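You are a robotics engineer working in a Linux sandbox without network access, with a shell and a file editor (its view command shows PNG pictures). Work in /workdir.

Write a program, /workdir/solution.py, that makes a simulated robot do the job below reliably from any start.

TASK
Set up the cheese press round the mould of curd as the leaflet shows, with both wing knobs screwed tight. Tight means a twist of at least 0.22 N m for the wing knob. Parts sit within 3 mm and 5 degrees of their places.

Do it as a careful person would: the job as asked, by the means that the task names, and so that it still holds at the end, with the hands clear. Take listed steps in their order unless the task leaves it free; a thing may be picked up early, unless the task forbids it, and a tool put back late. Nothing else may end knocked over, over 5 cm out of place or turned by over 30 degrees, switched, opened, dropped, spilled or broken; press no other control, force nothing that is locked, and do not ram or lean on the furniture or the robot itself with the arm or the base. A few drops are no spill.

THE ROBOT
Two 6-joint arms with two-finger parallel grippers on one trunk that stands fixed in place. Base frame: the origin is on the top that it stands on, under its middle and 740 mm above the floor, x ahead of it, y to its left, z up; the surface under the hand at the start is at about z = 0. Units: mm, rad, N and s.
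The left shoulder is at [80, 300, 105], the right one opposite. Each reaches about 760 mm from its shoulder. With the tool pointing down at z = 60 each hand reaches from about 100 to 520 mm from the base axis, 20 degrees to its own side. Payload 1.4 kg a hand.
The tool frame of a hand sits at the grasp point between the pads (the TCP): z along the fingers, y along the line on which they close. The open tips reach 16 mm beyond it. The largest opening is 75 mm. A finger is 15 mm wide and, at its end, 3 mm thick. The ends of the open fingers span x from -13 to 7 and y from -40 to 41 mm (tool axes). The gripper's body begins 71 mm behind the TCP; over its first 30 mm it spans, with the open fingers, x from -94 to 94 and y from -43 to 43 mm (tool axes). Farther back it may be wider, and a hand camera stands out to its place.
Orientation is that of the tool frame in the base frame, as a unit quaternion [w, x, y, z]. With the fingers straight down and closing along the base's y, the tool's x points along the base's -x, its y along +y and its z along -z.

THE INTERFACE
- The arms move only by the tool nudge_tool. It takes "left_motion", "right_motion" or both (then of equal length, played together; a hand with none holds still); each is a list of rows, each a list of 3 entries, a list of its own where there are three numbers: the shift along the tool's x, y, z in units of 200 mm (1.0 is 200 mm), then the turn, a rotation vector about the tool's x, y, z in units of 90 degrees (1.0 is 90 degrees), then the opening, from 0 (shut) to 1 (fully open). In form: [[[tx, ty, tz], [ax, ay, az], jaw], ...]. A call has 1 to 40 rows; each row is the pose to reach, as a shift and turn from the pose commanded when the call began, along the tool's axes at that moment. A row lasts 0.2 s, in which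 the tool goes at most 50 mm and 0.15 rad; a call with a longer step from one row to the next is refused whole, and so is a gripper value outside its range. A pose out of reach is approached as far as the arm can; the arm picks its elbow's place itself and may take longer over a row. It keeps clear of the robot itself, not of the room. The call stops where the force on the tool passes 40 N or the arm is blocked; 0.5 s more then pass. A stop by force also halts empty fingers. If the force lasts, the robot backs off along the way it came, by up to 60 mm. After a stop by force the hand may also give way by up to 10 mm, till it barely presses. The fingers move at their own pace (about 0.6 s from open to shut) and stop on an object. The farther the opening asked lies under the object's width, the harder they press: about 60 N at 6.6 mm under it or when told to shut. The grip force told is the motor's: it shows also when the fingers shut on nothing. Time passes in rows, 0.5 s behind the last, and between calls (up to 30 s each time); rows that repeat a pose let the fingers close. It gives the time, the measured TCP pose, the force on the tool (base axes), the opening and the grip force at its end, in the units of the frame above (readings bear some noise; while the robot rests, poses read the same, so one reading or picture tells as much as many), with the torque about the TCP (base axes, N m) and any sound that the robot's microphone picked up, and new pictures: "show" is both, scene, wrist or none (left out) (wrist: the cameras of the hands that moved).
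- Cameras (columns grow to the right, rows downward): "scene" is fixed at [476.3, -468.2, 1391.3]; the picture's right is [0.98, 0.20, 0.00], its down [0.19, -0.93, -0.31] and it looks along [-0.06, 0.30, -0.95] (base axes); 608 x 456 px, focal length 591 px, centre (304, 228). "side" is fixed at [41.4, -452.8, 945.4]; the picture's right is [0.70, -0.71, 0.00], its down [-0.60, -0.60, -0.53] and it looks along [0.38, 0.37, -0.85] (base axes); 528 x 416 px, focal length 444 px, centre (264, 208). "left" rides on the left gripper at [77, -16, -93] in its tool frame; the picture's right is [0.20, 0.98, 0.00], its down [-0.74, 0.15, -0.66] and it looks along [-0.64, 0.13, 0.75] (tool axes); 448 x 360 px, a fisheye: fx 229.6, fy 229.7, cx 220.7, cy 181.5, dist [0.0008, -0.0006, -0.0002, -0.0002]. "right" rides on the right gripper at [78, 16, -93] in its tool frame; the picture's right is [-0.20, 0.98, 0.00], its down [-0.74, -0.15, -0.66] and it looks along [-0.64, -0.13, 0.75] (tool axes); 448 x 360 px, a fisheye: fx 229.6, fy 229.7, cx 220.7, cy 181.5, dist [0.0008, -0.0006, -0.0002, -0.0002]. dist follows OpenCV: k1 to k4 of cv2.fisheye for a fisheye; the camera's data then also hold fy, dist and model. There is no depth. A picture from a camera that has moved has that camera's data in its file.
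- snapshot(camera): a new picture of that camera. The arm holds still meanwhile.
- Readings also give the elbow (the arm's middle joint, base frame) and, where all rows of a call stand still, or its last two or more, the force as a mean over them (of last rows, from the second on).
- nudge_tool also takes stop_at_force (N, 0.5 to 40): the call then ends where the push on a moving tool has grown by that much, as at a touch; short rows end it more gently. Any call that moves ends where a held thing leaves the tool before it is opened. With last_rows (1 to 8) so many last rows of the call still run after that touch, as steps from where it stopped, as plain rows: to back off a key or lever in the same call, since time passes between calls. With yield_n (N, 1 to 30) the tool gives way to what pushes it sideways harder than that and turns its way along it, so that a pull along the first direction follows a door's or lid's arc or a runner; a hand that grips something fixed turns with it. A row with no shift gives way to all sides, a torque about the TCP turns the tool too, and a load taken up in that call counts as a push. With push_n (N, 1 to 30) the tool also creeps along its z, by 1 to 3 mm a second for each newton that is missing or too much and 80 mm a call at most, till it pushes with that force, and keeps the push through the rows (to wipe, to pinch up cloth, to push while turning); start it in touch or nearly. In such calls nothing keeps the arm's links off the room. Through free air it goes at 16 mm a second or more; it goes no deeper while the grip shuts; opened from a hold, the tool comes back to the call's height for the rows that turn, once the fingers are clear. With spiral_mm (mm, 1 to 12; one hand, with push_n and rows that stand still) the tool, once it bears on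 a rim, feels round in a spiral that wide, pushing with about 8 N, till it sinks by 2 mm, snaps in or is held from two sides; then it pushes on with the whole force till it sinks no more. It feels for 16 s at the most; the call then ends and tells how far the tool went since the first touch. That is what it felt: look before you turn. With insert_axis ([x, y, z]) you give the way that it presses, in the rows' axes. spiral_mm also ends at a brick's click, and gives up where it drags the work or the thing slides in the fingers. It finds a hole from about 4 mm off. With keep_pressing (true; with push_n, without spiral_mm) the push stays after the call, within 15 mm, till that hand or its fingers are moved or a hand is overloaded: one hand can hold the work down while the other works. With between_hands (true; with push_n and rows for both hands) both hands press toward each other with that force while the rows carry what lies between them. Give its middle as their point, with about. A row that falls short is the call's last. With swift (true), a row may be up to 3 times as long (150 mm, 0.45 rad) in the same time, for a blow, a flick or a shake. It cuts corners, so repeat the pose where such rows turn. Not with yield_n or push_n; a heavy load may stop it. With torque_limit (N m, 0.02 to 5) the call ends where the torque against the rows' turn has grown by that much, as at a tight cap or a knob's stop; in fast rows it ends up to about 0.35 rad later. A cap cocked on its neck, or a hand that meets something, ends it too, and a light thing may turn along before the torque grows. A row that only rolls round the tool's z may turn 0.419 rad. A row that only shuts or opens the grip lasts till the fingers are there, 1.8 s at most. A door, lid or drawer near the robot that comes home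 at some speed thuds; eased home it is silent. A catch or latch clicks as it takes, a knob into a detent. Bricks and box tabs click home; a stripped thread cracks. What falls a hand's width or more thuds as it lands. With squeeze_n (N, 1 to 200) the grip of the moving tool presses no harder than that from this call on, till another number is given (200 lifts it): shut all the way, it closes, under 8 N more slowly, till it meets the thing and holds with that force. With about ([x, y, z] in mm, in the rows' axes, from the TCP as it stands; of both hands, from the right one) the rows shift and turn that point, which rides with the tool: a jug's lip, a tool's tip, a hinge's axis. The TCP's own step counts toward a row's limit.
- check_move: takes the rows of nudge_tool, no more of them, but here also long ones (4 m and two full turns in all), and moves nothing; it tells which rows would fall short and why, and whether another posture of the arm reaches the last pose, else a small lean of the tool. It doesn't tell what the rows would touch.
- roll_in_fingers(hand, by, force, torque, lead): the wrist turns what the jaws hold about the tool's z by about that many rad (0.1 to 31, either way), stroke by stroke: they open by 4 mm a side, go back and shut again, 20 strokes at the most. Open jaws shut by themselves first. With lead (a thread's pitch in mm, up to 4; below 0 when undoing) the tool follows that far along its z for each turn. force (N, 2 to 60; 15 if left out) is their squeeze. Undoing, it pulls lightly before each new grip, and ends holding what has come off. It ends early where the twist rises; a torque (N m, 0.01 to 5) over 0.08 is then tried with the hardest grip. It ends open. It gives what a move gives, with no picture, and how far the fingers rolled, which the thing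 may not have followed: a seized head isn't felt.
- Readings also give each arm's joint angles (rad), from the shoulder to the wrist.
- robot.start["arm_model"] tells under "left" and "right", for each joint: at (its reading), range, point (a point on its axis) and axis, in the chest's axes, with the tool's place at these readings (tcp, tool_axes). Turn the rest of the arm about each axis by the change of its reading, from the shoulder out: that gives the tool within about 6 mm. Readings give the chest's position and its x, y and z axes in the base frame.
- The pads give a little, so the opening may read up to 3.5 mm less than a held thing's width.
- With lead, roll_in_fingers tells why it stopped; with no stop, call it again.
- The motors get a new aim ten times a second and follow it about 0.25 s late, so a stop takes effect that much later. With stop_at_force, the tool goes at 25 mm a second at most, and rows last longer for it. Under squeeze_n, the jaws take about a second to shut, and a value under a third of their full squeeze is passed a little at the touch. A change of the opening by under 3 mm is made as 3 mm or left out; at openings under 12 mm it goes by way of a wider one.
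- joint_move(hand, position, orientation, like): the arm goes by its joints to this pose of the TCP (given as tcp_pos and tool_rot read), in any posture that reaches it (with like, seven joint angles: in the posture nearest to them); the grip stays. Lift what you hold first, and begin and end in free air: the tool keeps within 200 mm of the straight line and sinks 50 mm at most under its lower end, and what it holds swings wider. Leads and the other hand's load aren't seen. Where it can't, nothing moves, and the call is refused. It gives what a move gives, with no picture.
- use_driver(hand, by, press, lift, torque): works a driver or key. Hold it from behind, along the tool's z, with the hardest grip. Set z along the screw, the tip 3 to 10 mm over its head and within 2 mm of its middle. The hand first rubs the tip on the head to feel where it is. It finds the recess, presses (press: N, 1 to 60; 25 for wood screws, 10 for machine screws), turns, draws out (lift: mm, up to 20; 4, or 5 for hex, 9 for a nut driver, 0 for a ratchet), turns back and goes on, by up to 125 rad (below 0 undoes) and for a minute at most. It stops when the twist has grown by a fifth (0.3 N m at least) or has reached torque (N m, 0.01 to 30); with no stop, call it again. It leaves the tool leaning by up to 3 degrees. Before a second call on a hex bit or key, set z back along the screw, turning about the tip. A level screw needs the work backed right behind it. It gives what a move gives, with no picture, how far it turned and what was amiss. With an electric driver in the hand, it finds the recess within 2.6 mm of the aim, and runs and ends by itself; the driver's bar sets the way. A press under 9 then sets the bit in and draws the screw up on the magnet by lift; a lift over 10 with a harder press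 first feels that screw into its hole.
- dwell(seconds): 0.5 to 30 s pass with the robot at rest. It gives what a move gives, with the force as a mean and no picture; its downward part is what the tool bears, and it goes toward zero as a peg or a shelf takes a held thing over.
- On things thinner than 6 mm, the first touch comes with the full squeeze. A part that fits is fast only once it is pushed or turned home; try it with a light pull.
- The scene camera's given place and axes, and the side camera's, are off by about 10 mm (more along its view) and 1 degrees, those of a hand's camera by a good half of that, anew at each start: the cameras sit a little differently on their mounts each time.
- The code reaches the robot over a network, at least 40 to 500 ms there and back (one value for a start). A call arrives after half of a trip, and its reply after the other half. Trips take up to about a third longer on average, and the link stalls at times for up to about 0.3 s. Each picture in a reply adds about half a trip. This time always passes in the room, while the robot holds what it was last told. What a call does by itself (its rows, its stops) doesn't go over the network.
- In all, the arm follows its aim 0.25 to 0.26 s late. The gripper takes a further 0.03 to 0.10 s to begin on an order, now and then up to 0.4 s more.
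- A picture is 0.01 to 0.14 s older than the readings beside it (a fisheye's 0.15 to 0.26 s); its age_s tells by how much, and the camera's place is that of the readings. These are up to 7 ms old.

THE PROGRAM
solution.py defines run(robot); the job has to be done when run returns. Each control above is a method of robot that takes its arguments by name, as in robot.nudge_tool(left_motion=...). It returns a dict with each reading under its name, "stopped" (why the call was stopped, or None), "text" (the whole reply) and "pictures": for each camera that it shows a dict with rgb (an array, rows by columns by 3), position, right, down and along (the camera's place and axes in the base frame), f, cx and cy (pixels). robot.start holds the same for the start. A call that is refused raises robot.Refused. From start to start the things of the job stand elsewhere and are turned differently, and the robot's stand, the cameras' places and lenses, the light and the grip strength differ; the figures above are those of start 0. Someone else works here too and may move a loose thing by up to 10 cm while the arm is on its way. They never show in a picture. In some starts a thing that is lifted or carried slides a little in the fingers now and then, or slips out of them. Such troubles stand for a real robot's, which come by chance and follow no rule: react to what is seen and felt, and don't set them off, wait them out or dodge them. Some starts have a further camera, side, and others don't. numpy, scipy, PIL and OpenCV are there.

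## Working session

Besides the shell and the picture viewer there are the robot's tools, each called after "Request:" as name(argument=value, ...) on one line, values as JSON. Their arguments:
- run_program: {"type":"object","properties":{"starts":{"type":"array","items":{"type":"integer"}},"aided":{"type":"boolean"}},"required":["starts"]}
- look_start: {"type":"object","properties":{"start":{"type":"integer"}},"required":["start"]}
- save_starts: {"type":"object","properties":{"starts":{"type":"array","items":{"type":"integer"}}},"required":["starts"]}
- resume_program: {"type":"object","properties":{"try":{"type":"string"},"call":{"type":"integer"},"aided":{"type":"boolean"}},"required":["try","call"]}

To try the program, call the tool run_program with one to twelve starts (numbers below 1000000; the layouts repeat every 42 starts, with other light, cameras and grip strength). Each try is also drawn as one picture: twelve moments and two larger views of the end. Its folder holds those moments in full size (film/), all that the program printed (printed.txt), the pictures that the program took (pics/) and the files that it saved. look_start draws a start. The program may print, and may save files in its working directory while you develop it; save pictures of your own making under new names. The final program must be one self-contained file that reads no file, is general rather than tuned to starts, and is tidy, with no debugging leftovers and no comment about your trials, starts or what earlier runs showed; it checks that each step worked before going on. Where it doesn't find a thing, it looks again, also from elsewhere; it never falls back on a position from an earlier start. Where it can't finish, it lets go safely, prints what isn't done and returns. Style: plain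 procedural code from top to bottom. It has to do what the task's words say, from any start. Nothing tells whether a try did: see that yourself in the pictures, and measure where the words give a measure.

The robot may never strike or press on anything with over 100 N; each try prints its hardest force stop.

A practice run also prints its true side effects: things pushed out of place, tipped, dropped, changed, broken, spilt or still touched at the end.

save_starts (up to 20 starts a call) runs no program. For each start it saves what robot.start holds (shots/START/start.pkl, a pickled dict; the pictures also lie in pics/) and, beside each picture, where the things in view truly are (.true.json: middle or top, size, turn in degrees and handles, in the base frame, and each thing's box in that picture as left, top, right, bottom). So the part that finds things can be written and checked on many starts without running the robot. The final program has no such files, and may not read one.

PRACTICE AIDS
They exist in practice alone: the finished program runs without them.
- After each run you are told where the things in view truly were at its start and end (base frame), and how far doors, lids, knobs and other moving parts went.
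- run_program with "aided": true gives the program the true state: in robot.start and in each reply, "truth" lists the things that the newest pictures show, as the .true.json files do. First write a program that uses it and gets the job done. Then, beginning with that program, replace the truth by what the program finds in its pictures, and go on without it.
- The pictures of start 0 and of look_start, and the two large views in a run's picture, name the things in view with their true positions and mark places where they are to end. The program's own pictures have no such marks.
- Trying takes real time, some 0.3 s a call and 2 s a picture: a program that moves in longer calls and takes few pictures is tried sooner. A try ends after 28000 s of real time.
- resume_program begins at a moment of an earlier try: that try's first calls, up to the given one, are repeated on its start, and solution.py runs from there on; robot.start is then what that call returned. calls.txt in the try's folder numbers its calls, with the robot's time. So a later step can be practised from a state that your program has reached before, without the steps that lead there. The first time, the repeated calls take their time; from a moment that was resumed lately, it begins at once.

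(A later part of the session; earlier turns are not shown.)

```bash
cd /workdir; cat src/g_rest.py; cat src/e_hand.py
```

```text
# ---------------------------------------------------------------- how the things may lie

ROUND = ("mould", "follower", "block", "spring", "washer", "pin")
TWO_ENDED = ("base", "wooden_bar", "metal_bar")
LEVELS = dict(wooden_bar=(0, 14), metal_bar=(14, 0), spring=(0, 9.7, 30), washer=(20, 9.7, 0, 30), pin=(9.7, 0, 30), knob=(0, 9.7, 30))
STOPOVER_SUPPORT = dict(wooden_bar="block", spring="wooden_bar", metal_bar="wooden_bar")


def kind_of(name):
    return name.split()[0]


def resting(kind, R):
    """The pose of a part that lies on the top turned so, with its middle over the origin."""
    shape = MODELS[kind]
    return pose(R, (*-(R @ shape.middle)[:2] * (abs(R[2, 2]) < 0.9), -(shape.corners @ R[2]).min()))


RESTING = {kind: [resting(kind, np.eye(3))] for kind in MODELS}
for lying in ("spring", "pin", "knob"):
    RESTING[lying].append(resting(lying, rx(np.pi / 2)))


def middle_of(name):
    return apply(world(name), MODELS[kind_of(name)].middle)


def spins(name):
    """Whether a thing looks the same however it is turned round the upright."""
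    return kind_of(name) in ROUND and abs(world(name)[2, 2]) > 0.9


# ---------------------------------------------------------------- finding things anywhere in a picture
# Each way that a thing may lie gives a stencil of level edges and coloured spots, which is slid and turned over a plan of the top.

WOOD, WHITE = (0.28, -0.12, -0.06, 0.2, 0.14, 0.07), (0.63, -0.68, -0.27, 0.27, 0.13, 0.06)
COLOURS = dict(  # brightness, red over blue and red over green, in logarithms and against the top's; then their spreads
    top=(0, 0, 0, 0.25, 0.11, 0.055), base=WOOD, board=WOOD, block=WOOD, follower=WHITE, metal_bar=WHITE, washer=WHITE,
    dish=(0.3, -0.72, -0.28, 0.4, 0.2, 0.08), mould=(0.3, -0.53, -0.22, 0.4, 0.15, 0.06), leaflet=(0.47, -0.52, -0.21, 0.25, 0.1, 0.05),
    pin=(-0.36, 0.42, 0.76, 0.35, 0.4, 0.3), spring=(-0.2, -1.5, -0.6, 0.35, 0.4, 0.25), knob=(-1.05, -0.6, -0.2, 0.35, 0.3, 0.13))
LIKELY = dict(base=0.4, board=0.33, pin=0.35, block=0.52, washer=0.55, metal_bar=0.55)


def plan_of(view):
    """A grid over the part of the top that a view shows well, and the picture's colours against the top's."""
    if view.plan is None:
        camera, low, high, cell = world(view.camera), np.array([-30.0, -760]), np.array([760.0, 760]), 3.0
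        if view.fisheye:
            middle = (camera[:3, 3] + 0.55 * camera[2, 3] * camera[:3, 2])[:2]
            low, high, cell = np.maximum(low, middle - 380), np.minimum(high, middle + 380), 2.2
        grid = np.stack(np.meshgrid(*(np.arange(a, max(b, a + 9), cell) for a, b in zip(low, high)), [0.0], indexing="ij"), -1)[:, :, 0]
        logs = np.log(np.maximum(view.rgb, 0) + 8)
        colours = np.dstack([logs.mean(2), logs[..., 0] - logs[..., 2], logs[..., 0] - logs[..., 1]])
        pixels = project(view, apply(inv(camera), grid[::6, ::6]))
        top = colours[tuple(pixels[in_picture(view, pixels)].astype(int).T[::-1])]
        top = top[(np.abs(top[:, 1:] - (0.72, 0.3)) < (0.3, 0.13)).all(1)]
        view.plan = Record(grid=grid.astype(np.float32), cell=cell, back=inv(camera).astype(np.float32), layers={},
                           colours=colours - (np.median(top, 0) if len(top) > 50 else (4.68, 0.72, 0.3)))
    return view.plan


def colour_map(view, kind):
    """For each pixel the chance that it has the colour of a kind of thing. The wooden bar is told by its redder hue."""
    plan = plan_of(view)
    if kind not in plan.layers:
        if kind == "wooden_bar":
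            chance = expit((plan.colours @ (0.029, -0.374, 1) - 0.035) / 0.008) * expit((plan.colours[..., 1] + 0.65) / 0.05)
        else:
            mine, top = (np.exp(-0.5 * norm((plan.colours - COLOURS[k][:3]) / COLOURS[k][3:]) ** 2) for k in (kind, "top"))
            chance = mine / (mine + top + 0.03)
        plan.layers[kind] = chance.astype(np.float32)
    return plan.layers[kind]


def plan_layer(view, level, feature):
    """How much the plan, raised to a height, shows of a kind's colour or of edges in one of twelve headings."""
    plan = plan_of(view)
    if level not in plan.layers:
        local = apply(plan.back, plan.grid + np.float32([0, 0, level]))
        pixels = project(view, local).astype(np.float32)
        slopes = [np.gradient(pixels, axis=axis) for axis in (0, 1)]
        plan.layers[level] = np.where(in_picture(view, pixels)[..., None] & (local[..., 2:] > 0), pixels, -9), slopes
    if (level, feature) not in plan.layers:
        pixels, (along_x, along_y) = plan.layers[level]
        if feature in MODELS:
            layer = cv2.remap(colour_map(view, feature), pixels, None, cv2.INTER_LINEAR)
        else:
            tangent = along_x * np.float32(np.cos(feature * np.pi / 12)) + along_y * np.float32(np.sin(feature * np.pi / 12))
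            layer = cv2.dilate(map_values(view, pixels, tangent[..., ::-1] * np.float32([1, -1])), np.ones((2, 2)))
        plan.layers[level, feature] = np.pad(np.clip(60 * layer, -100, 100).astype(np.int8), 120)
    return plan.layers[level, feature]


def coloured_solids(kind):
    return MODELS[kind].solids[dict(base=slice(0, 1), dish=slice(0, 2), pin=slice(1, 2)).get(kind, slice(None))]


def upper_spots(kind, T):
    """Points spread over the coloured upper side of a thing that lies at the pose T."""
    solids = coloured_solids(kind)
    corners = apply(T, np.vstack([solid.corners for solid in solids]))
    low, high = corners.min(0), corners.max(0)
    axes = [np.linspace(a, b, 12)[1:-1] for a, b in zip(low[:2], high[:2])] + [np.arange(high[2], low[2], -1.5)]
    columns = np.stack(np.meshgrid(*axes, indexing="ij"), -1).reshape(100, -1, 3)
    inside = np.min([solid_distance(solid, apply(inv(T), columns)) for solid in solids], 0) < -1
    return columns[np.arange(100), inside.argmax(1)][inside.any(1)]


def stencil(kind, T):
    """The level edges, as points and headings, and the coloured spots that a thing at the pose T shows from above."""
    eye = apply(inv(T), 3000 * UP)
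    points, directions, weights = model_edges(kind, eye, 1.0, 0)
    keep = (np.abs(directions @ T[2, :3]) < 0.3) & (weights > 0.4)
    for solid in MODELS[kind].solids:
        keep &= length_inside(solid, eye, points) < 1.5
    keep = np.flatnonzero(keep)[np.linspace(0, keep.sum() - 1, 70).astype(int)]
    spots = upper_spots(kind, T)
    return apply(T, points[keep]), heading((directions[keep] @ T[:3, :3].T).T), spots[np.linspace(0, len(spots) - 1, 25).astype(int)]


def ways_to_lie(kind):
    """The poses in which a kind of thing is sought, the usual one first."""
    ways = [shift(0, 0, level) @ T for T in RESTING[kind] for level in LEVELS.get(kind, (0,))[:3 if kind == "washer" else 1 + kind.endswith("bar")]]
    others = dict(knob=[rx(np.pi)], wooden_bar=[rx(-30 * DEG), rx(30 * DEG)]).get(kind, [])
    ways = (ways[::-1] if kind == "knob" else ways) + [resting(kind, R) for R in others]
    support = STOPOVER_SUPPORT.get(kind)
    if support in things() and frames[support].parent:
        ways.append(shift(0, 0, world(support)[2, 3] + HEIGHT[support]) @ RESTING[kind][0])
    return ways


def sightings(view, kind):
    """Where a kind of thing may be in a view, the likeliest first, as score, how usual it is to lie so, and pose."""
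    plan, found = plan_of(view), []
    rows, columns = plan.grid.shape[:2]
    for way, T in enumerate(ways_to_lie(kind)):
        points, headings, spots = stencil(kind, T)
        period = 0 if kind in (*ROUND, "dish") and abs(T[2, 2]) > 0.9 else np.pi if kind in TWO_ENDED or kind == "spring" else 2 * np.pi
        reach = min(norm(points[:, :2]).max(), 120)
        yaws = np.linspace(0, period, int(period * reach / (2.5 * plan.cell)) + 1, endpoint=False)
        if kind == "leaflet":
            yaws = yaws[np.abs(wrap(yaws + np.pi / 2)) < 35 * DEG]
        best, best_yaw = np.full((rows, columns), -999, np.int16), np.zeros((rows, columns))
        for yaw in yaws:
            features = [*np.round((headings + yaw) * 12 / np.pi).astype(int) % 12] + [kind] * len(spots)
            score = np.zeros((rows, columns), np.int16)
            for (x, y, z), feature in zip(np.vstack([points, spots]) @ rz(yaw).T, features):
                step = 4 if z - T[2, 3] < 90 and kind != "leaflet" else 24
                i, j = round(x / plan.cell) + 120, round(y / plan.cell) + 120
                score += plan_layer(view, step * round(z / step), feature)[i:i + rows, j:j + columns]
            best_yaw[score > best] = yaw
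            best = np.maximum(best, score)
        for _ in range(12):
            at = np.unravel_index(best.argmax(), best.shape)
            found.append((best[at] / 60 / len(features), 1 if way == 0 else 0.7 if kind == "pin" else 0.88, shift(*plan.grid[at]) @ pose(rz(best_yaw[at])) @ T))
            best[norm(plan.grid - plan.grid[at]) < min(MODELS[kind].radius, 30)] = -999
    return sorted(found, key=lambda item: -item[0] * item[1] ** 0.5)


def colour_fit(view, name):
    """How well a thing's colour fills its outline and ends there, with wood round it; and how much of it is in sight."""
    kind, T, camera = kind_of(name), world(name), world(view.camera)
    eye, solids, height = camera[:3, 3], coloured_solids(kind), np.median(upper_spots(kind, T)[:, 2])
    rays = apply(T, np.vstack([solid.corners for solid in solids])) - eye
    if rays[:, 2].max() > -20:
        return 0.0, 0.0
    shadow = eye + rays * (height - eye[2]) / rays[:, 2:]
    pixel = norm(shadow.mean(0) - eye) / view.f
    steps = np.linspace(-1, 1, 48) * (0.6 * np.ptp(shadow, axis=0).max() + 5 * pixel)
    points = np.stack(np.meshgrid(steps, steps, [0.0]), -1).reshape(-1, 3) + (shadow.min(0) + shadow.max(0)) / 2
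    floor = apply(inv(T), eye + (points - eye) * eye[2] / (eye[2] - height))
    inside = np.any([length_inside(solid, apply(inv(T), eye), floor) > 0 for solid in solids], 0)
    away = cv2.distanceTransform(np.uint8(~inside).reshape(48, 48), cv2.DIST_L2, 3).ravel() - 2 * pixel / (steps[1] - steps[0])
    pixels = project(view, apply(inv(camera), points))
    clear = in_picture(view, pixels) & ~hidden(eye, points, [name])
    within, around = (tuple(pixels[clear & part].round().astype(int).T[::-1]) for part in (inside, (away > 0.5) & (away < 5)))
    if min(len(within[0]), len(around[0])) < 10:
        return 0.0, 0.0
    own, wood = colour_map(view, kind), np.abs(plan_of(view).colours[around][:, 1:] - (-0.08, -0.03)) < (0.35, 0.16)
    contrast = (own[within].mean() - 0.8 * own[around].mean()) / dict(base=0.4, board=0.4, block=0.4, leaflet=0.4, wooden_bar=0.85).get(kind, 0.7)
    view.last = (own[within].mean(), own[around].mean(), wood.all(1).mean(), clear[inside].mean())  #D
    return min(contrast, 1.1) * min(wood.all(1).mean() / (0.3 if kind == "leaflet" else 0.55), 1), clear[inside].mean()


def is_free(view, name):
    """Whether a thing stands clear of the robot's feet and of the other things, and isn't its twin seen once more."""
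    eye, points = world(view.camera)[:3, 3], upper_spots(kind_of(name), world(name)) - UP
    taken = np.any([solid_distance(solid, points) < 0 for solid in FIXTURES], 0)
    for other in set(things()) - {name, "board" if kind_of(name) in ("washer", "pin") else name}:
        back, twin = inv(world(other)), kind_of(other) == kind_of(name)
        for solid in MODELS[kind_of(other)].solids:
            taken |= length_inside(solid, apply(back, eye), apply(back, 2 * points - eye)) > 0 if twin else solid_distance(solid, apply(back, points)) < 0
    return taken.mean() < 0.25


def may_lean(name):
    """Allows for a bar lying aslant, and for a knob on its side having rolled on to a wing tip."""
    turns_of, on_edge = frames[name].block[3:], abs(world(name)[2, 1]) > 0.2
    if name.endswith("bar"):
        belief.cov[turns_of, turns_of] += np.radians([2.0 * on_edge, 1.5, 0]) ** 2
    elif kind_of(name) == "knob":
        belief.cov[turns_of, turns_of] += np.radians([0, 0, 7.0 * on_edge]) ** 2


def suppose(name, T):
    """Takes a thing to lie somewhere near the pose T."""
    put(name, T, (40, 5 if kind_of(name) in LEVELS else 0.3, 0, 0), None, kind_of(name))
    loosen(name, 0, 0, 0, 0 if spins(name) else 0.2)
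    if name.endswith("bar"):
        may_lean(name)


def forget(name):
    put(name, np.eye(4), (0, 0, 0, 0))
    frames[name].witnesses.clear()


def try_pose(view, name, T):
    """Pulls a thing from the pose T on to the view's edges, with all else held still, and rates the fit."""
    cov, belief.cov = belief.cov, np.zeros_like(belief.cov)
    suppose(name, T)
    rating = 0.0
    if is_free(view, name) and min(colour_fit(view, name)) > 0.25:
        refine([outline(view, name)])
        colour, in_sight = colour_fit(view, name)
        rating = agreement(outline(view, name)) * colour * min(1, 0.5 + 0.7 * in_sight)
    belief.cov = cov
    return rating


def discover(view, names):
    """Seeks these missing things all over a view, and takes those that fit well."""
    offers = []
    for kind, name in {kind_of(name): name for name in names}.items():
        tried = 0
        for score, usual, T in sightings(view, kind):
            if score > 0.2 and tried < 14:
                rating = try_pose(view, name, T)
                tried += rating > 0
                offers.append((rating * usual * MODELS[kind].radius ** 0.1, rating, kind, world(name)))
        forget(name)
    view.offers = offers  #D
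    for _, rating, kind, T in sorted(offers, key=lambda offer: -offer[0]):
        name = next((name for name in names if kind_of(name) == kind and name not in things()), None)
        if name and rating > 0.8 * LIKELY.get(kind, 0.45):
            if try_pose(view, name, T) > LIKELY.get(kind, 0.45):
                suppose(name, world(name))
                frames[name].witnesses.add(view.witness)
            else:
                forget(name)
    refine([outline(view, name) for name in names if name in things()], reaches=(1.0, 0.8, 0.8))


# ---------------------------------------------------------------- the hands in the filter
# An arm's errors are six joint offsets, a shift of its foot, and a small twist of the tool that changes with posture.

CAMERA_MOUNT = {"left": pose(rot([-0.5991, -0.4877, 1.304]), (77.5, -16.0, -93.5)),
                "right": pose(rot([-0.5151, -0.6324, 1.6898]), (77.5, 16.0, -93.5))}
POSTURE_SIGMAS = np.r_[[2.0] * 3, [0.4 * DEG] * 3]
ARM_SIGMAS = np.r_[[1.6 * DEG] * 6, 6, 6, 5, POSTURE_SIGMAS]
arms = {}


def add_hand(hand, q, gap):
    arms[hand] = Record(q=q, command=q, errors=np.zeros(15), gain=None, bias=np.zeros(6), jaw=1.0, held=None, weight=0.0, mishaps=[])
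    frames[hand] = Record(kind="palm", parent=None, T=None, block=new_block(ARM_SIGMAS), arm=arms[hand])
    locate_hand(hand)
    put(hand + " camera", world(hand) @ CAMERA_MOUNT[hand], (5, 5, 0.5 * DEG, 0.5 * DEG), hand)
    for name in fingers(hand):
        frames[name] = Record(kind="finger_" + name[-1], parent=hand, T=None, block=np.zeros(0, int), arm=None)
    set_gap(hand, gap)


def fingers(hand):
    return [hand + " finger a", hand + " finger b"]


def set_gap(hand, gap):
    arms[hand].gap = gap
    for name, side in zip(fingers(hand), (1, -1)):
        frames[name].T = shift(0, side * (gap / 2 if gap > 0.4 else -1.15), 0)


def posture_twist(hand):
    return pose(rot(arms[hand].errors[12:]), arms[hand].errors[9:12])


def true_pose(hand, q):
    """Where the tool really is at these joint readings."""
    errors = arms[hand].errors
    return shift(*errors[6:9]) @ fk(hand, q + errors[:6]) @ posture_twist(hand)


def joints_for(hand, T):
    """The joint readings at which the tool really is at T."""
    errors = arms[hand].errors
    return ik(hand, shift(*-errors[6:9]) @ T @ inv(posture_twist(hand))) - errors[:6]


def locate_hand(hand):
    arm = arms[hand]
    frames[hand].T = true_pose(hand, arm.q)
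    arm.gain = np.hstack([arm_jacobian(hand, arm.q + arm.errors[:6]), np.eye(6)[:, :3] @ frames[hand].T[:3, :3].T, np.eye(6)])


def lose_posture(hand, times=1.5):
    """Allows for the tool being less well placed than was thought."""
    block = frames[hand].block[9:]
    belief.cov[block, block] += (times * POSTURE_SIGMAS) ** 2


def hand_moved(hand, q):
    """Takes a new joint reading; what was known of the posture's twist fades with the way gone."""
    arm, block = arms[hand], frames[hand].block[9:]
    way = norm(q - arm.q)
    keep = np.exp(-way / 1.2 - 0.02 * min(way / (2 * DEG), 1))
    belief.cov[block, :] *= keep
    belief.cov[:, block] *= keep
    belief.cov[block, block] += (1 - keep ** 2) * POSTURE_SIGMAS ** 2
    arm.q, arm.errors = q, arm.errors * np.r_[np.ones(9), np.full(6, keep)]
    locate_hand(hand)


# ---------------------------------------------------------------- the arms as balls, and how far they are from things

def finger_balls():
    balls = []
    for z in (14.6, 11, 7, 2, -4, -11, -19, -28, -38, -50):
        front, back, inner, outer = (np.interp(-z, -FINGER[:, 0], FINGER[:, k]) for k in range(1, 5))
        r = (outer - inner) / 2
        balls += [(x, inner + r, z, r) for x in np.linspace(front - r, back + r, int((front - back - 2 * r) / max(3.5, 1.2 * r)) + 2)]
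    return np.array(balls)


FINGER_BALLS = finger_balls()
BODY_BALLS = np.array([(x, y, -73, 15) for x in np.linspace(-85, -7, 6) for y in np.linspace(-34, 34, 5)]
                      + [(-44, 0, z, 34) for z in (-108, -135)] + [(-78, y, -95, 22) for y in (-10, 10)])
CAMERA_BALLS = np.array([(84, -18, -104, 22)] + [(-10 + 80 * t, -16 * t, -120 + 12 * t, 10) for t in np.linspace(0, 1, 8)])
LINK_BALLS = np.array([  # the link, the share of the way along it, the offset to its outer side, the radius
    (0, 0.1, 0, 45), (0, 0.4, 0, 42), (0, 0.7, 0, 42), (1, 0, 0, 50), (1, 0.08, 48, 46), (1, 0.26, 43, 43), (1, 0.43, 33, 42), (1, 0.6, 23, 42),
    (1, 0.78, 13, 44), (2, 0, 0, 48), (2, 0.4, 40, 42), (2, 1, 64, 40), (2, 0.5, 0, 44), (2, 1, 0, 42)])
FIXTURES = model(tube(56, 0, 90), tube(44, 80, 1200, x=-25), box((770, 1200), (-2000, 2000), (0, 2000)),
                 *[piece for y in (-300, 300) for piece in (box((20, 100), (y - 118, y + 118), (0, 48)), tube(74, 0, 135, x=60, y=y))]).solids


def hand_balls(hand, gap):
    """Rows of centre and radius in the tool frame."""
    opened = FINGER_BALLS + [0, gap / 2, 0, 0]
    return np.vstack([opened, opened * [1, -1, 1, 1], BODY_BALLS, CAMERA_BALLS * [1, SIDE[hand], 1, 1]])


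def wary_balls(hand, gap):
    """The hand's balls, swollen the more the farther they are from the fingertips."""
    balls = hand_balls(hand, gap)
    balls[:, 3] += np.clip(-0.05 * balls[:, 2], 0, 4)
    return balls


def link_balls(hand, q):
    """Centres and radii of the balls that cover an arm's links."""
    errors, k = arms[hand].errors, LINK_BALLS[:, 0].astype(int)
    joints = np.stack(arm_points(hand, q + errors[:6])[:4], -2)
    along = np.diff(joints, axis=-2)
    outer = unit(np.cross(along, np.cross(along[..., :1, :], along[..., 1:2, :])))
    return (joints[..., k, :] + LINK_BALLS[:, 1:2] * along[..., k, :] + LINK_BALLS[:, 2:3] * outer[..., k, :] + errors[6:9]), LINK_BALLS[:, 3]


def thing_balls(kind, T):
    edges = MODELS[kind].edges
    edges = edges[::max(3, len(edges) // 120)]
    return np.column_stack([apply(T, edges[:, :3]), np.abs(edges[:, 6]) * (np.abs(edges[:, 6]) < 5)])


def carried_balls(hand, gap=None):
    held = arms[hand].held
    balls = hand_balls(hand, arms[hand].gap if gap is None else gap)
    return balls if held is None else np.vstack([balls, thing_balls(frames[held].kind, frames[held].T)])


def hidden_by_links(eye, ray, length, hands):
    covered = np.zeros(len(ray), bool)
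    for hand in set(hands) & set(arms):
        centres, radii = link_balls(hand, arms[hand].q)
        centres, radii = np.vstack([centres, apply(world(hand), CAMERA_BALLS[:, :3] * [1, SIDE[hand], 1])]) - eye, np.r_[radii, CAMERA_BALLS[:, 3] - 2]
        if norm(centres[len(LINK_BALLS)]) < 40:
            centres, radii = centres[:-14], radii[:-14]
        along = np.clip(ray @ centres.T, 0, length[:, None])
        covered |= (norm(centres - ray[:, None] * along[..., None]) < radii).any(1)
    return covered


def things():
    """The names of the things that are known and are not in a hand."""
    return [name for name, frame in frames.items() if frame.kind and not set(chain(name)) & set(SIDE)]


def least_distances(points, radii, obstacles, limit):
    """For each row of balls the least distance, up to a limit, from obstacles given as solids and their pose."""
    least = np.full(len(points), float(limit))
    rows, radii = np.repeat(np.arange(len(points)), len(radii)), np.tile(radii, len(points))
    points = points.reshape(-1, 3).astype(np.float32)
    x, y, z = points.T.copy()
    z -= radii
    for solids, where in obstacles:
        corners = apply(where, np.vstack([solid.corners for solid in solids]))
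        low, high = corners.min(0) - limit, corners.max(0) + limit
        near = np.flatnonzero(z < high[2])
        near = near[(x[near] + radii[near] > low[0]) & (x[near] - radii[near] < high[0])]
        near = near[(y[near] + radii[near] > low[1]) & (y[near] - radii[near] < high[1])]
        if len(near):
            local = apply(inv(where), points[near])
            np.minimum.at(least, rows[near], np.min([solid_distance(solid, local) for solid in solids], 0) - radii[near])
    return least


def carry(T, balls):
    return balls[:, :3] @ np.swapaxes(T[..., :3, :3], -1, -2) + T[..., None, :3, 3]


def clearance(hand, qs, balls, ignore=(), extra=(), other_arm=True, limit=40.0):
    """For rows of joint readings: the least distance of the arm, and of these balls in its tool frame, from everything.
    The robot keeps clear of its own body by its readings, so that is judged both by them and by the true pose."""
    T = true_pose(hand, qs)
    links, link_radii = link_balls(hand, qs)
    points, radii = np.concatenate([carry(T, balls), links[:, 3:]], 1), np.r_[balls[:, 3], link_radii[3:]]
    fixtures = [([solid], np.eye(4)) for solid in FIXTURES]
    loose = [(frames[name].kind, world(name)) for name in things() if name not in ignore] + list(extra)
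    least = least_distances(points, radii, fixtures + [(MODELS[kind].solids, where) for kind, where in loose], limit)
    least = np.minimum(least, (points[..., 2] - radii).min(1))
    near = T[:, 0, 3] < 290
    least[near] = np.minimum(least[near], least_distances(carry(fk(hand, qs[near]), balls), balls[:, 3] - 3, fixtures, limit))
    mine, my_radii = coarse_balls(hand, T, links, link_radii)
    least = np.minimum(least, (norm(mine[:, len(link_radii) - 1:, None] - links[:, None, :3]) - my_radii[len(link_radii) - 1:, None] - 45).min((1, 2)) + 15)
    if other_arm:
        other = OTHER[hand]
        theirs, their_radii = coarse_balls(other, world(other), *link_balls(other, arms[other].q))
        least = np.minimum(least, (norm(mine[:, :, None] - theirs) - my_radii[:, None] - their_radii).min((1, 2)) - 10)
    return least


def coarse_balls(hand, T, links, link_radii):
    balls = np.array([(-44, 0, -120, 45), (-44, 0, -65, 78), (-8, 0, -12, 48), (84, -18 * SIDE[hand], -104, 25), (35, -8 * SIDE[hand], -112, 25)], float)
    if arms[hand].held:
        shape, where = MODELS[frames[arms[hand].held].kind], frames[arms[hand].held].T
        spread_along = [(x, 28) for x in range(-95, 96, 38)] if shape.radius > 100 else [(0, shape.radius)]
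        balls = np.vstack([balls, [(*apply(where, shape.middle + [x, 0, 0]), radius) for x, radius in spread_along]])
    return np.concatenate([links, carry(T, balls)], -2), np.r_[link_radii, balls[:, 3]]
```

```bash
cd /workdir; cat src/j_steps.py
```

```text
# ---------------------------------------------------------------- taking a part

def level_off(name, eye):
    """Takes a part that is seen to lie nearly flat on the top or on its stand to lie exactly so."""
    T, kind = world(name), kind_of(name)
    if angle_between(T[:3, 2], UP) < 2.5 * DEG:
        T[:3, :3] = turn_onto(T[:3, 2], UP) @ T[:3, :3]
    elif kind.endswith("bar") or kind == "washer":
        return
    misses = np.array(LEVELS.get(kind, (0,))) - apply(T, MODELS[kind].corners)[:, 2].min()
    miss, ray = misses[np.abs(misses).argmin()], middle_of(name) - eye
    if abs(miss) < 3.5 or misses.min() > 0:
        rest_at(name, shift(*ray * miss / min(ray[2], -0.5 * norm(ray))) @ T, 1.5)
        may_lean(name)


def grip_part(name, plan):
    """Brings the open fingers round a part, guided by the hand's camera, and shuts them on it."""
    hand, grip, arm = plan.hand, plan.grasp, arms[plan.hand]
    if not np.isfinite(plan.cost):
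        raise Setback(f"there is no way to take the {name}")
    park(OTHER[hand])
    kind, parent = kind_of(name), frames[name].parent
    rest_at(name, world(name) @ plan.symmetry, 3, parent, 2.5 if kind in LEVELS else 0.3, (2 if parent else 0.2) * DEG)
    may_lean(name)
    expected = world(name)

    def tool(back):
        return unrolled(kind, world(name)) @ grip.T @ shift(0, 0, -back)

    standoffs = np.array([shift(0, 0, up) @ tool(back) for back, up in ((85, 25), (80, 0), (60, 0))])
    qs = joints_for(hand, standoffs)
    good = joint_room(qs) > 0.05
    good[good] = clearance(hand, qs[good], hand_balls(hand, 75)) > 15
    travel(hand, standoffs[np.r_[good[:-1], True].argmax()], max(opening_for(grip.width), 50))
    sight(hand, name)
    if way_length(expected, world(name)) > 40:
        raise Setback(f"the {name} has moved")
    level_off(name, world(hand + " camera")[:3, 3])
    glide(hand, tool(28), 20, jaws=opening_for(grip.width) / 75)
    sight(hand, name)
    glide(hand, tool(12), 8)
    settle(hand, tool(12), 1.5, tries=2)
    glide(hand, tool(0), 6)
    settle(hand, tool(0), 1.0, tries=2)
    if grip.press:
        glide(hand, shift(0, 0, -grip.press) @ tool(0), 1.5, learn=False)
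    set_jaws(hand, 0)
    if arm.gap > grip.width + 3:
        set_jaws(hand, opening_for(grip.width))
        glide(hand, shift(0, 0, 2.5) @ world(hand), 2)
        set_jaws(hand, 0)
    note("closed", name, round(arm.gap, 1), (inv(grip.T) @ inv(world(name)) @ world(hand))[:3, 3])  #D
    if abs(arm.gap - grip.width + 1) > 4:
        let_go(hand, opening_for(grip.width))
        shaken(name, 6)
        raise Setback(f"the fingers didn't close on the {name}")
    grasped = inv(world(name)) @ world(hand)
    across, play = grip.T[:3, 1], 4 * DEG * (kind == "knob" or 0.1 < abs(grip.T[2, 1]) < 0.9)
    if not play:
        grasped[:3, :3] = turn_onto(grasped[:3, 1], across) @ grasped[:3, :3]
    grasped[:3, 3] -= across * (across @ (grasped[:3, 3] - grip.T[:3, 3]))
    put(name, world(hand) @ inv(grasped), (0.8, 0.8, play, play), hand, kind)
    slid(name, 1.5)
    arm.held, arm.weight, arm.held_gap, arm.width = name, WEIGHT[kind], arm.gap, grip.width


def holds(hand):
    arm = arms[hand]
    return arm.gap > max(0.95 * arm.held_gap - 2.5, 0.5)


def check_hold(hand):
    if not holds(hand):
        raise Setback(f"the {arms[hand].held} has slipped out")


def lift(hand, height):
    glide(hand, shift(0, 0, height) @ world(hand), 8)
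    check_hold(hand)


def let_go(hand, opening, parent=None):
    """Opens the fingers and draws them back."""
    arm, name = arms[hand], arms[hand].held
    if name:
        rest_at(name, world(name), 1.5, parent, 1.5, 1 * DEG)
        arm.held = None
        drive(hand, [arm.q], learn=False)
    set_jaws(hand, opening)
    glide(hand, stand_off(hand, world(hand), [(45, 0), (32, 0), (28, 10), (15, 20), (0, 22), (12, 0)]), 14)


# ---------------------------------------------------------------- putting a part in its seat

STACK = ["dish", "mould", "follower", "block"]
PLAY_OF_MOULD = dict(follower=1.0, block=2.5)


def seat_pose(seat, way, height=None):
    """The part's pose over its seat, upright and turned the given way, with its foot at that height."""
    guide = world(seat.guide)
    place = apply(guide, np.array([seat.x, 0, seat.guide_z]))
    return pose(rz(heading(guide[:3, 0])), (*place[:2], seat.height() if height is None else height)) @ way


def make_seat(kind, guide, guide_z, support, support_z, x=0.0, drops=(0,)):
    """A seat: the part goes in at the height `guide_z` of its guide and comes to rest at `support_z` on its support."""
    ways, costs = turns(2 if kind in ("dish", "wooden_bar", "metal_bar") else 24), 0.0
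    if kind == "dish":
        outward = -(world(guide) @ ways)[:, 0, 1]
        costs = np.where(outward > 0.5, np.inf, 0)
    leans = dict(washer=(0, 6, 12, 17), spring=(0, 3)).get(kind, (0,))
    return Record(guide=guide, guide_z=guide_z, x=x, drops=drops,
                  ways=np.array([way @ pose(ry(-lean * DEG)) for lean in leans for way in ways]),
                  way_costs=np.concatenate([costs + np.full(len(ways), 0.12 * lean) for lean in leans]),
                  entry=lambda: world(guide)[2, 3] + guide_z, height=lambda: world(support)[2, 3] + support_z)


def second_eye(hand, mouths, poses):
    """Brings the other hand's camera to see the mouths of a seat from the side. Returns the cameras to go by."""
    targets = [mouth + [x, y, 6] for mouth in mouths for x, y in ((-16, 0), (16, 0), (0, -16), (0, 16))]
    across = mouths.mean(0) - world(hand + " camera")[:3, 3]
    return [OTHER[hand], hand] if go_and_see(OTHER[hand], targets, 200, 0.5, across, poses) else [hand]


def plumb(name, tool, height, rock=0.0):
    """The tool's pose that has the held part upright, or rocked a little, at that height and right under where it is."""
    ideal, now = tool(height) @ frames[name].T, world(name)
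    turn = rz(rotvec(now[:3, :3] @ ideal[:3, :3].T)[2])
    return pose(turn @ ideal[:3, :3] @ ry(rock), (*now[:2, 3], height)) @ inv(frames[name].T)


def off_guide(name, seat):
    """How far sideways a part's holes are from the guides that should run through them."""
    holes = holes_of(frames[name].kind)
    return norm((apply(world(name), holes)[:, None] - apply(seat_pose(seat, np.eye(4)), holes))[..., :2]).min(1).max()


def runs_free(hand, name, seat, tool, lowest, cameras):
    """Whether a bar that seems to have entered slides on, and is then seen with a rod through each end."""
    aim = max(seat.entry() - 22, lowest)
    glide(hand, plumb(name, tool, aim), 4, learn=False)
    slid(name, 2.0)
    for camera in cameras:
        look(camera, name, seat.guide)
    ends = apply(world(name), holes_of("bar"))[:, 2]
    note("runs free", ends - seat.entry(), round(aim - seat.entry()), round(off_guide(name, seat), 1))  #D
    return ends.max() < max(aim + 5, seat.entry() - 14) and off_guide(name, seat) < 5


def lower_into(hand, name, seat, enter):
    """Brings the held part over its seat, lines it up by sight, and lowers it into the mouth. Returns the tool's pose for
    each height of the part, the height over the seat at which the part is to be let go, and the cameras that watch it."""
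    arm, kind, cameras = arms[hand], frames[name].kind, [hand]

    def tool(height):
        return seat_pose(seat, seat.ways[way], height) @ inv(frames[name].T)

    def holes():
        return apply(frames[name].T, holes_of(kind))

    see_held(hand, 1.0)
    for _ in range(3):
        held_as = frames[name].T
        cost, way, drop = (v[0] for v in place_costs(hand, name, seat, inv(held_as)[None], [arm.width], True))
        note("place", name, "cost", round(cost, 2), "drop", drop)  #D
        if not np.isfinite(cost):
            raise Setback(f"the {name} can't be put in as it is held")
        travel(hand, tool(seat.entry() + 20))
        check_hold(hand)
        see_held(hand, 2.0)
        if way_length(held_as, frames[name].T) < 30:
            break
    for attempt in range(4):
        if attempt == (0 if kind in ("wooden_bar", "metal_bar", "knob", "pin") else 1):
            cameras = second_eye(hand, apply(tool(seat.entry()), holes()), [tool(seat.entry()), tool(seat.height() + drop)])
        glide(hand, tool(seat.entry() + 10), 8)
        for _ in range(4):
            seen = [look(camera, name, seat.guide).get(seat.guide, SEEN) for camera in cameras]
            if max(seen) < 0.6 * SEEN:
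                raise Setback("the press isn't where it was")
            off = settle(hand, tool(seat.entry() + 6), 2.5, holes(), tries=0)
            settle(hand, tool(seat.entry() + 6), 0.6, holes())
            note("lined up", len(cameras), round(off, 1), (apply(world(hand), holes()) - apply(tool(seat.entry()), holes())).round(1).tolist())  #D
            dev_rel(name)  #D
            if off < 2.5:
                break
        check_hold(hand)
        if enter(hand, name, tool, holes(), seat):
            if not kind.endswith("bar") or runs_free(hand, name, seat, tool, seat.height() + drop + 2, cameras):
                return tool, drop, cameras
        glide(hand, tool(seat.entry() + 12), 6)
        check_hold(hand)
        shaken("base", 1.5)
        lose_posture(hand)
        see_held(hand, 2.0)
    raise Setback(f"the {name} doesn't go in")


def circling(radius):
    """A path, in complex numbers, that spirals out from zero, goes round and comes back."""
    steps = np.arange(20)
    return radius * np.minimum(1, np.minimum(steps + 1, 19 - steps) / 4) * np.exp(1j * steps * np.pi / 4)


def feel_in(hand, name, tool, holes, seat, radii=(2.0, 3.5, 5.0, 6.5)):
    """Lowers the part on to the mouth of its seat and, if it stays there, rubs it round till it sinks in."""
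    arm, entry = arms[hand], seat.entry()
    depth = np.clip(entry - seat.height(), 6, 8)

    def sunk():
        note("sunk", (apply(world(hand), holes) - apply(tool(entry), holes)).round(1).tolist(), link.reply[hand + "_contact_force"])  #D
        return (apply(tool(entry), holes) - apply(world(hand), holes))[:, 2]

    glide(hand, tool(entry + 2), 3)
    settle(hand, tool(entry + 2), 0.6, holes, tries=2)
    glide(hand, tool(entry - depth), 2.5, learn=False)
    depths = first = sunk()
    for radius in (*radii, None):
        if depths.min() > 0.55 * depth or (depths - first).min() > 4.5:
            return True
        sway, press = circling(radius or 0), give(hand, arm.q, -1.5 * UP, holes[depths.argmin()])
        if np.ptp(depths) > 4.5:
            pivot = apply(world(hand), holes[depths.argmax()])
            level = shift(*(pivot - apply(tool(entry - 3), holes[depths.argmax()]))[:2], 0) @ tool(entry - 3)
            path = [about(pivot, 0.6 * off.imag / ROD_X) @ level for off in sway]
        else:
            path = [shift(off.real, off.imag, 0) @ tool(entry - 3) for off in sway]
        if radius:
            drive(hand, joints_for(hand, np.array(path)), press, learn=False)
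            depths = sunk()
    return False


def slide_down(hand, name, tool, goal):
    """Lowers a part along its guide, giving way sideways. Where it sticks, it is eased up and rocked on down."""
    stuck = 0
    while world(name)[2, 3] > goal + 4:
        height = world(name)[2, 3]
        aim = max(goal, height - 14)
        glide(hand, plumb(name, tool, aim), 5, learn=False)
        note("down", round(world(name)[2, 3] - aim, 1), "lean", round(angle_between(world(name)[:3, 2], (tool(0) @ frames[name].T)[:3, 2]) / DEG, 1), link.reply[hand + "_contact_force"])  #D
        if world(name)[2, 3] > max(aim + 0.55 * (height - aim), goal + 4):
            stuck += 1
            if stuck > 4:
                return False
            see_held(hand, 1.5)
            height = world(name)[2, 3] + 3
            glide(hand, plumb(name, tool, height), 3, learn=False)
            rocking = [plumb(name, tool, max(goal, height - 1.3 * k), 2 * DEG * np.sin(k * np.pi / 2)) for k in range(1, 13)]
            drive(hand, joints_for(hand, np.array(rocking)), learn=False)
    return True


def off_middle(name):
    """How far, and which way, a part of the stack stands off the press's middle."""
    return world("base")[:2, :2] @ apply(inv(world("base")) @ world(name), HEIGHT[name] / 2 * UP)[:2]


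def stack_under(name):
    return STACK[:STACK.index(name)] if name in STACK else []


def true_up(hand, name, seat, tool, height, cameras):
    """Where its seat leaves a part some play, brings it by sight to the press's middle, upright and rightly turned. If the
    mould under it stands off the middle, the part first goes beyond by that play, to draw the mould along."""
    marks = np.array(dict(dish=[(-60, 0, 0), (60, 0, 0)], pin=[(0, 0, 0), (0, 0, 76)]).get(name, [(0, 0, 0)]), float)
    for attempt in range(5):
        slid(name, 0.7)
        for part in stack_under(name):
            shaken(part, 0.8)
        for camera in cameras:
            look(camera, name, seat.guide)
            if name == "dish":
                aim_spout(link.view, 12)
        inward = (apply(world("base"), height * UP) - seat_pose(seat, np.eye(4))[:3, 3])[:2] * (name in STACK)
        if name in PLAY_OF_MOULD and attempt < 3 and norm(off_middle("mould")) > 1.7:
            inward -= unit(off_middle("mould")) * PLAY_OF_MOULD[name]
        goal = shift(*inward, 0) @ tool(height)
        note("true up", (apply(world(name), marks) - apply(goal @ frames[name].T, marks)).round(1).tolist(), [off_middle(part).round(1).tolist() for part in stack_under(name)])  #D
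        if settle(hand, goal, 0.9, apply(frames[name].T, marks), tries=0) < 0.9:
            break
        settle(hand, goal, 0.5, apply(frames[name].T, marks))


def see_seated(cameras, name, seat):
    """Looks how a part has come to rest: in its seat, caught on the way down, or with one end beside its rod. Returns
    how well it is seen."""
    bar, seen = name.endswith("bar"), []
    for camera in cameras[::-1]:
        ideal = seat_pose(seat, np.eye(4))
        yaw = heading((inv(ideal) @ world(name))[:3, 0])
        ideal = ideal @ pose(rz(yaw - bar * wrap(yaw, np.pi)))
        caught = [ideal @ pose(ry(lean * DEG), up * UP) for up in np.arange(0, seat.entry() - seat.height() + 5, 4) for lean in (0, -3, 3, -6, 6)[:1 + 4 * bar]]
        beside = [about(foot, angle * DEG) @ ideal for foot in rod_feet(world("base")) for angle in (-6, 6) if bar]
        seen.append(look(camera, name, guesses=np.array([world(name), *caught, *beside]))[name])
    note("placed", name, "seen", np.array(seen), (inv(world("base")) @ world(name))[:3, 3], "high", round(world(name)[2, 3] - seat.height(), 1), "lean", round(angle_between(world(name)[:3, 2], UP) / DEG, 1))  #D
    return max(seen)


def take_as_seated(name, seat, mm=1.5):
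    yaw = heading((world(name) @ inv(seat_pose(seat, np.eye(4))))[:3, 0])
    rest_at(name, seat_pose(seat, pose(rz(yaw))), mm, "base", 1.5, (3 if name == "pin" else 1) * DEG)


def set_home(hand, name, seat, tool, drop, cameras):
    """Slides the held part from the mouth of its seat on down, lets it go, and tells whether it is then seen there."""
    arm = arms[hand]
    if slide_down(hand, name, tool, seat.height() + drop + 2):
        if seat.guide_z < ROD_TOP:
            true_up(hand, name, seat, tool, seat.height() + drop + 2, cameras)
        arm.weight *= 0.5
        glide(hand, plumb(name, tool, seat.height() + drop - 2 * (drop == 0)), 2, learn=False)
    note("seated", (world(hand) - tool(seat.height()))[:3, 3], link.reply[hand + "_contact_force"])  #D
    let_go(hand, opening_for(arm.width) - 6, "base")
    take_as_seated(name, seat)
    for part in ["base", *stack_under(name)]:
        shaken(part, 0.9)
    return see_seated(cameras, name, seat) > 1.3 * SEEN


def on_guide(name, seat):
    """Whether a part is in the mouth of its seat, or lower down in it."""
    if frames[name].kind is None:
        return False
    over = world(name)[2, 3] - seat.height()
    return off_guide(name, seat) < 7 and -12 < over < max(seat.entry() - seat.height() - 2, 3.5) and world(name)[2, 2] > 0.96


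def misfit(name, seat):
    """How far a part is from its place, as a share of what is good enough to leave. The block answers for the whole stack."""
    T, ideal = world(name), seat_pose(seat, np.eye(4))
    if seat.guide_z < ROD_TOP:
        offs = [(apply(T, HEIGHT[kind_of(name)] / 2 * UP) - ideal[:3, 3])[:2]] + [off_middle(part) for part in STACK[1:] if name == "block"]
        sideways = norm(offs).max() / 2.3
    else:
        sideways = off_guide(name, seat) / 4.5
    turn = abs(wrap(heading(T[:3, 0]) - heading(ideal[:3, 0]), np.pi)) * (name == "dish")
    note("misfit", round(sideways, 2), round(T[2, 3] - ideal[2, 3], 1), round(angle_between(T[:3, 2], UP) / DEG, 1), round(turn / DEG, 1))  #D
    return max(sideways, (T[2, 3] - ideal[2, 3]) / 2.8, angle_between(T[:3, 2], UP) / (3.2 * DEG), turn / (2.6 * DEG))


def see_from_side(name, seat, least=SEEN):
    """Looks at a part in the press once more, square to the last line of sight."""
    hand = go_to_see([middle_of(name) + HEIGHT[kind_of(name)] / 2 * UP], 170, 0.6, middle_of(name) - world(link.view.camera)[:3, 3])
    shaken(name, 0.5)
    if see_seated([hand] if hand else link.cameras, name, seat) < least:
        forget(name)
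        raise Setback(f"the {name} isn't seen in its seat")


def adjust(name, seat):
    """Grips a part that sits badly, eases it up and sets it home again."""
    plan = plan_grasp(name)
    hand = plan.hand
    grip_part(name, plan)
    lift(hand, 3)
    turn = heading(world(name)[:3, 0]) - heading(world(seat.guide)[:3, 0])
    way = pose(rz(turn if kind_of(name) in ROUND else turn - wrap(turn, np.pi)))

    def tool(height):
        return seat_pose(seat, way, height) @ inv(frames[name].T)

    drop = min(seat.drops, key=lambda drop: strain(hand, tool(seat.height() + drop)[None, None], np.array([plan.grasp.width]), -6, [name], bold=True)[0] + 0.05 * drop)
    cameras = second_eye(hand, seat_pose(seat, way, seat.entry())[None, :3, 3], [world(hand)]) if name == "pin" else [hand]
    return set_home(hand, name, seat, tool, drop, cameras)


def make_sure(name, seat, seen):
    """Checks that a part sits well, looking again where in doubt, and corrects it if it doesn't."""
    for attempt in range(6):
        if name == "dish":
            see_spout()
        elif not seen or misfit(name, seat) > (0.6 if name == "pin" else 1):
            see_from_side(name, seat)
        if misfit(name, seat) < (1 + 0.08 * attempt if attempt < 5 else 1.8):
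            return rest_at(name, pose(rz(heading(world(name)[:3, 0])), (*world(name)[:2, 3], seat.height())), 0.6, "base")
        if attempt == 5 or not on_guide(name, seat):
            break
        seen = adjust(name, seat)
    raise Setback(f"the {name} doesn't sit well")


# ---------------------------------------------------------------- fetching a part, and setting it aside

def set_down(hand, name, where, drop=0):
    def tool(up):
        return shift(0, 0, drop + up) @ where @ inv(frames[name].T)

    see_held(hand, 0.5)
    travel(hand, tool(30))
    check_hold(hand)
    see_held(hand, 1.5)
    glide(hand, tool(6), 8)
    settle(hand, tool(5), 1.5, tries=1)
    glide(hand, tool(-1), 3, learn=False)
    let_go(hand, opening_for(arms[hand].width))
    rest_at(name, where, 4)


def put_aside(hand):
    """Sets the held part down at the handiest free spot."""
    name = arms[hand].held
    for drop, batch in itertools.product((0, 4, 8, 14, 22), stopovers(name)):
        places = np.concatenate([where @ SYMMETRY[kind_of(name)] for where in batch])
        at = shift(0, 0, drop) @ places @ inv(frames[name].T)
        costs = strain(hand, np.stack([at, at @ shift(0, 0, -22), shift(0, 0, 30) @ at], 1), np.full(len(at), arms[hand].width), 0, [name], bold=True)
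        if costs.min() < 12:
            return set_down(hand, name, places[costs.argmin()], drop)
    raise Setback(f"there is no room to set the {name} down")


def shove(name, plan):
    """Pushes a part out into the open with the shut fingers, and finds it again."""
    hand, expected = plan.hand, middle_of(name)
    park(OTHER[hand])
    set_jaws(hand, 0)
    travel(hand, shift(0, 0, 40) @ plan.tool)
    sight(hand, name)
    start = shift(*(middle_of(name) - expected)[:2], 0) @ plan.tool
    for up in (18, 0):
        glide(hand, shift(0, 0, up) @ start, 6)
        settle(hand, shift(0, 0, up) @ start, 1.5, tries=2)
    glide(hand, shift(*60 * plan.way) @ start, 6, learn=False)
    glide(hand, shift(*55 * plan.way + 40 * UP) @ start, 8)
    rest_at(name, shift(*48 * plan.way) @ world(name), 10)
    travel(hand, PARKED[hand])
    set_jaws(hand, 75)
    frames[name].witnesses.clear()
    find([name])
    if name not in things():
        raise Setback(f"the {name} isn't found")


def fetch(name, seat):
    """Takes a part with a grasp that suits its seat, if need be after setting it down elsewhere; returns the hand."""
    if name == "dish":
        see_spout()
    for attempt in range(6):
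        if not frames[name].parent:
            level_off(name, middle_of(name) + UP)
        plan = plan_transfer(name, seat)
        push = plan_shove(name) if plan.pick_cost > (6 if attempt == 0 else 15) else None
        if push and push.cost < 1.5 * plan.pick_cost:
            note("shove", name, push.hand, round(push.cost, 1), round(plan.pick_cost, 1), push.way, push.tool[:3, 2:].T)  #D
            shove(name, push)
            continue
        note("plan", name, plan.hand, "cost", round(plan.cost, 2), "tilt", round(np.degrees(np.arccos(-plan.grasp.T[2, 2]))), plan.grasp.T[:3, 3], None if plan.spot is None else plan.spot[:3, 2:].T)  #D
        grip_part(name, plan)
        lift(plan.hand, lift_for(kind_of(name), world(name)))
        if plan.spot is None:
            return plan.hand
        set_down(plan.hand, name, plan.spot)
    raise Setback(f"no grasp of the {name} suits its seat")
```

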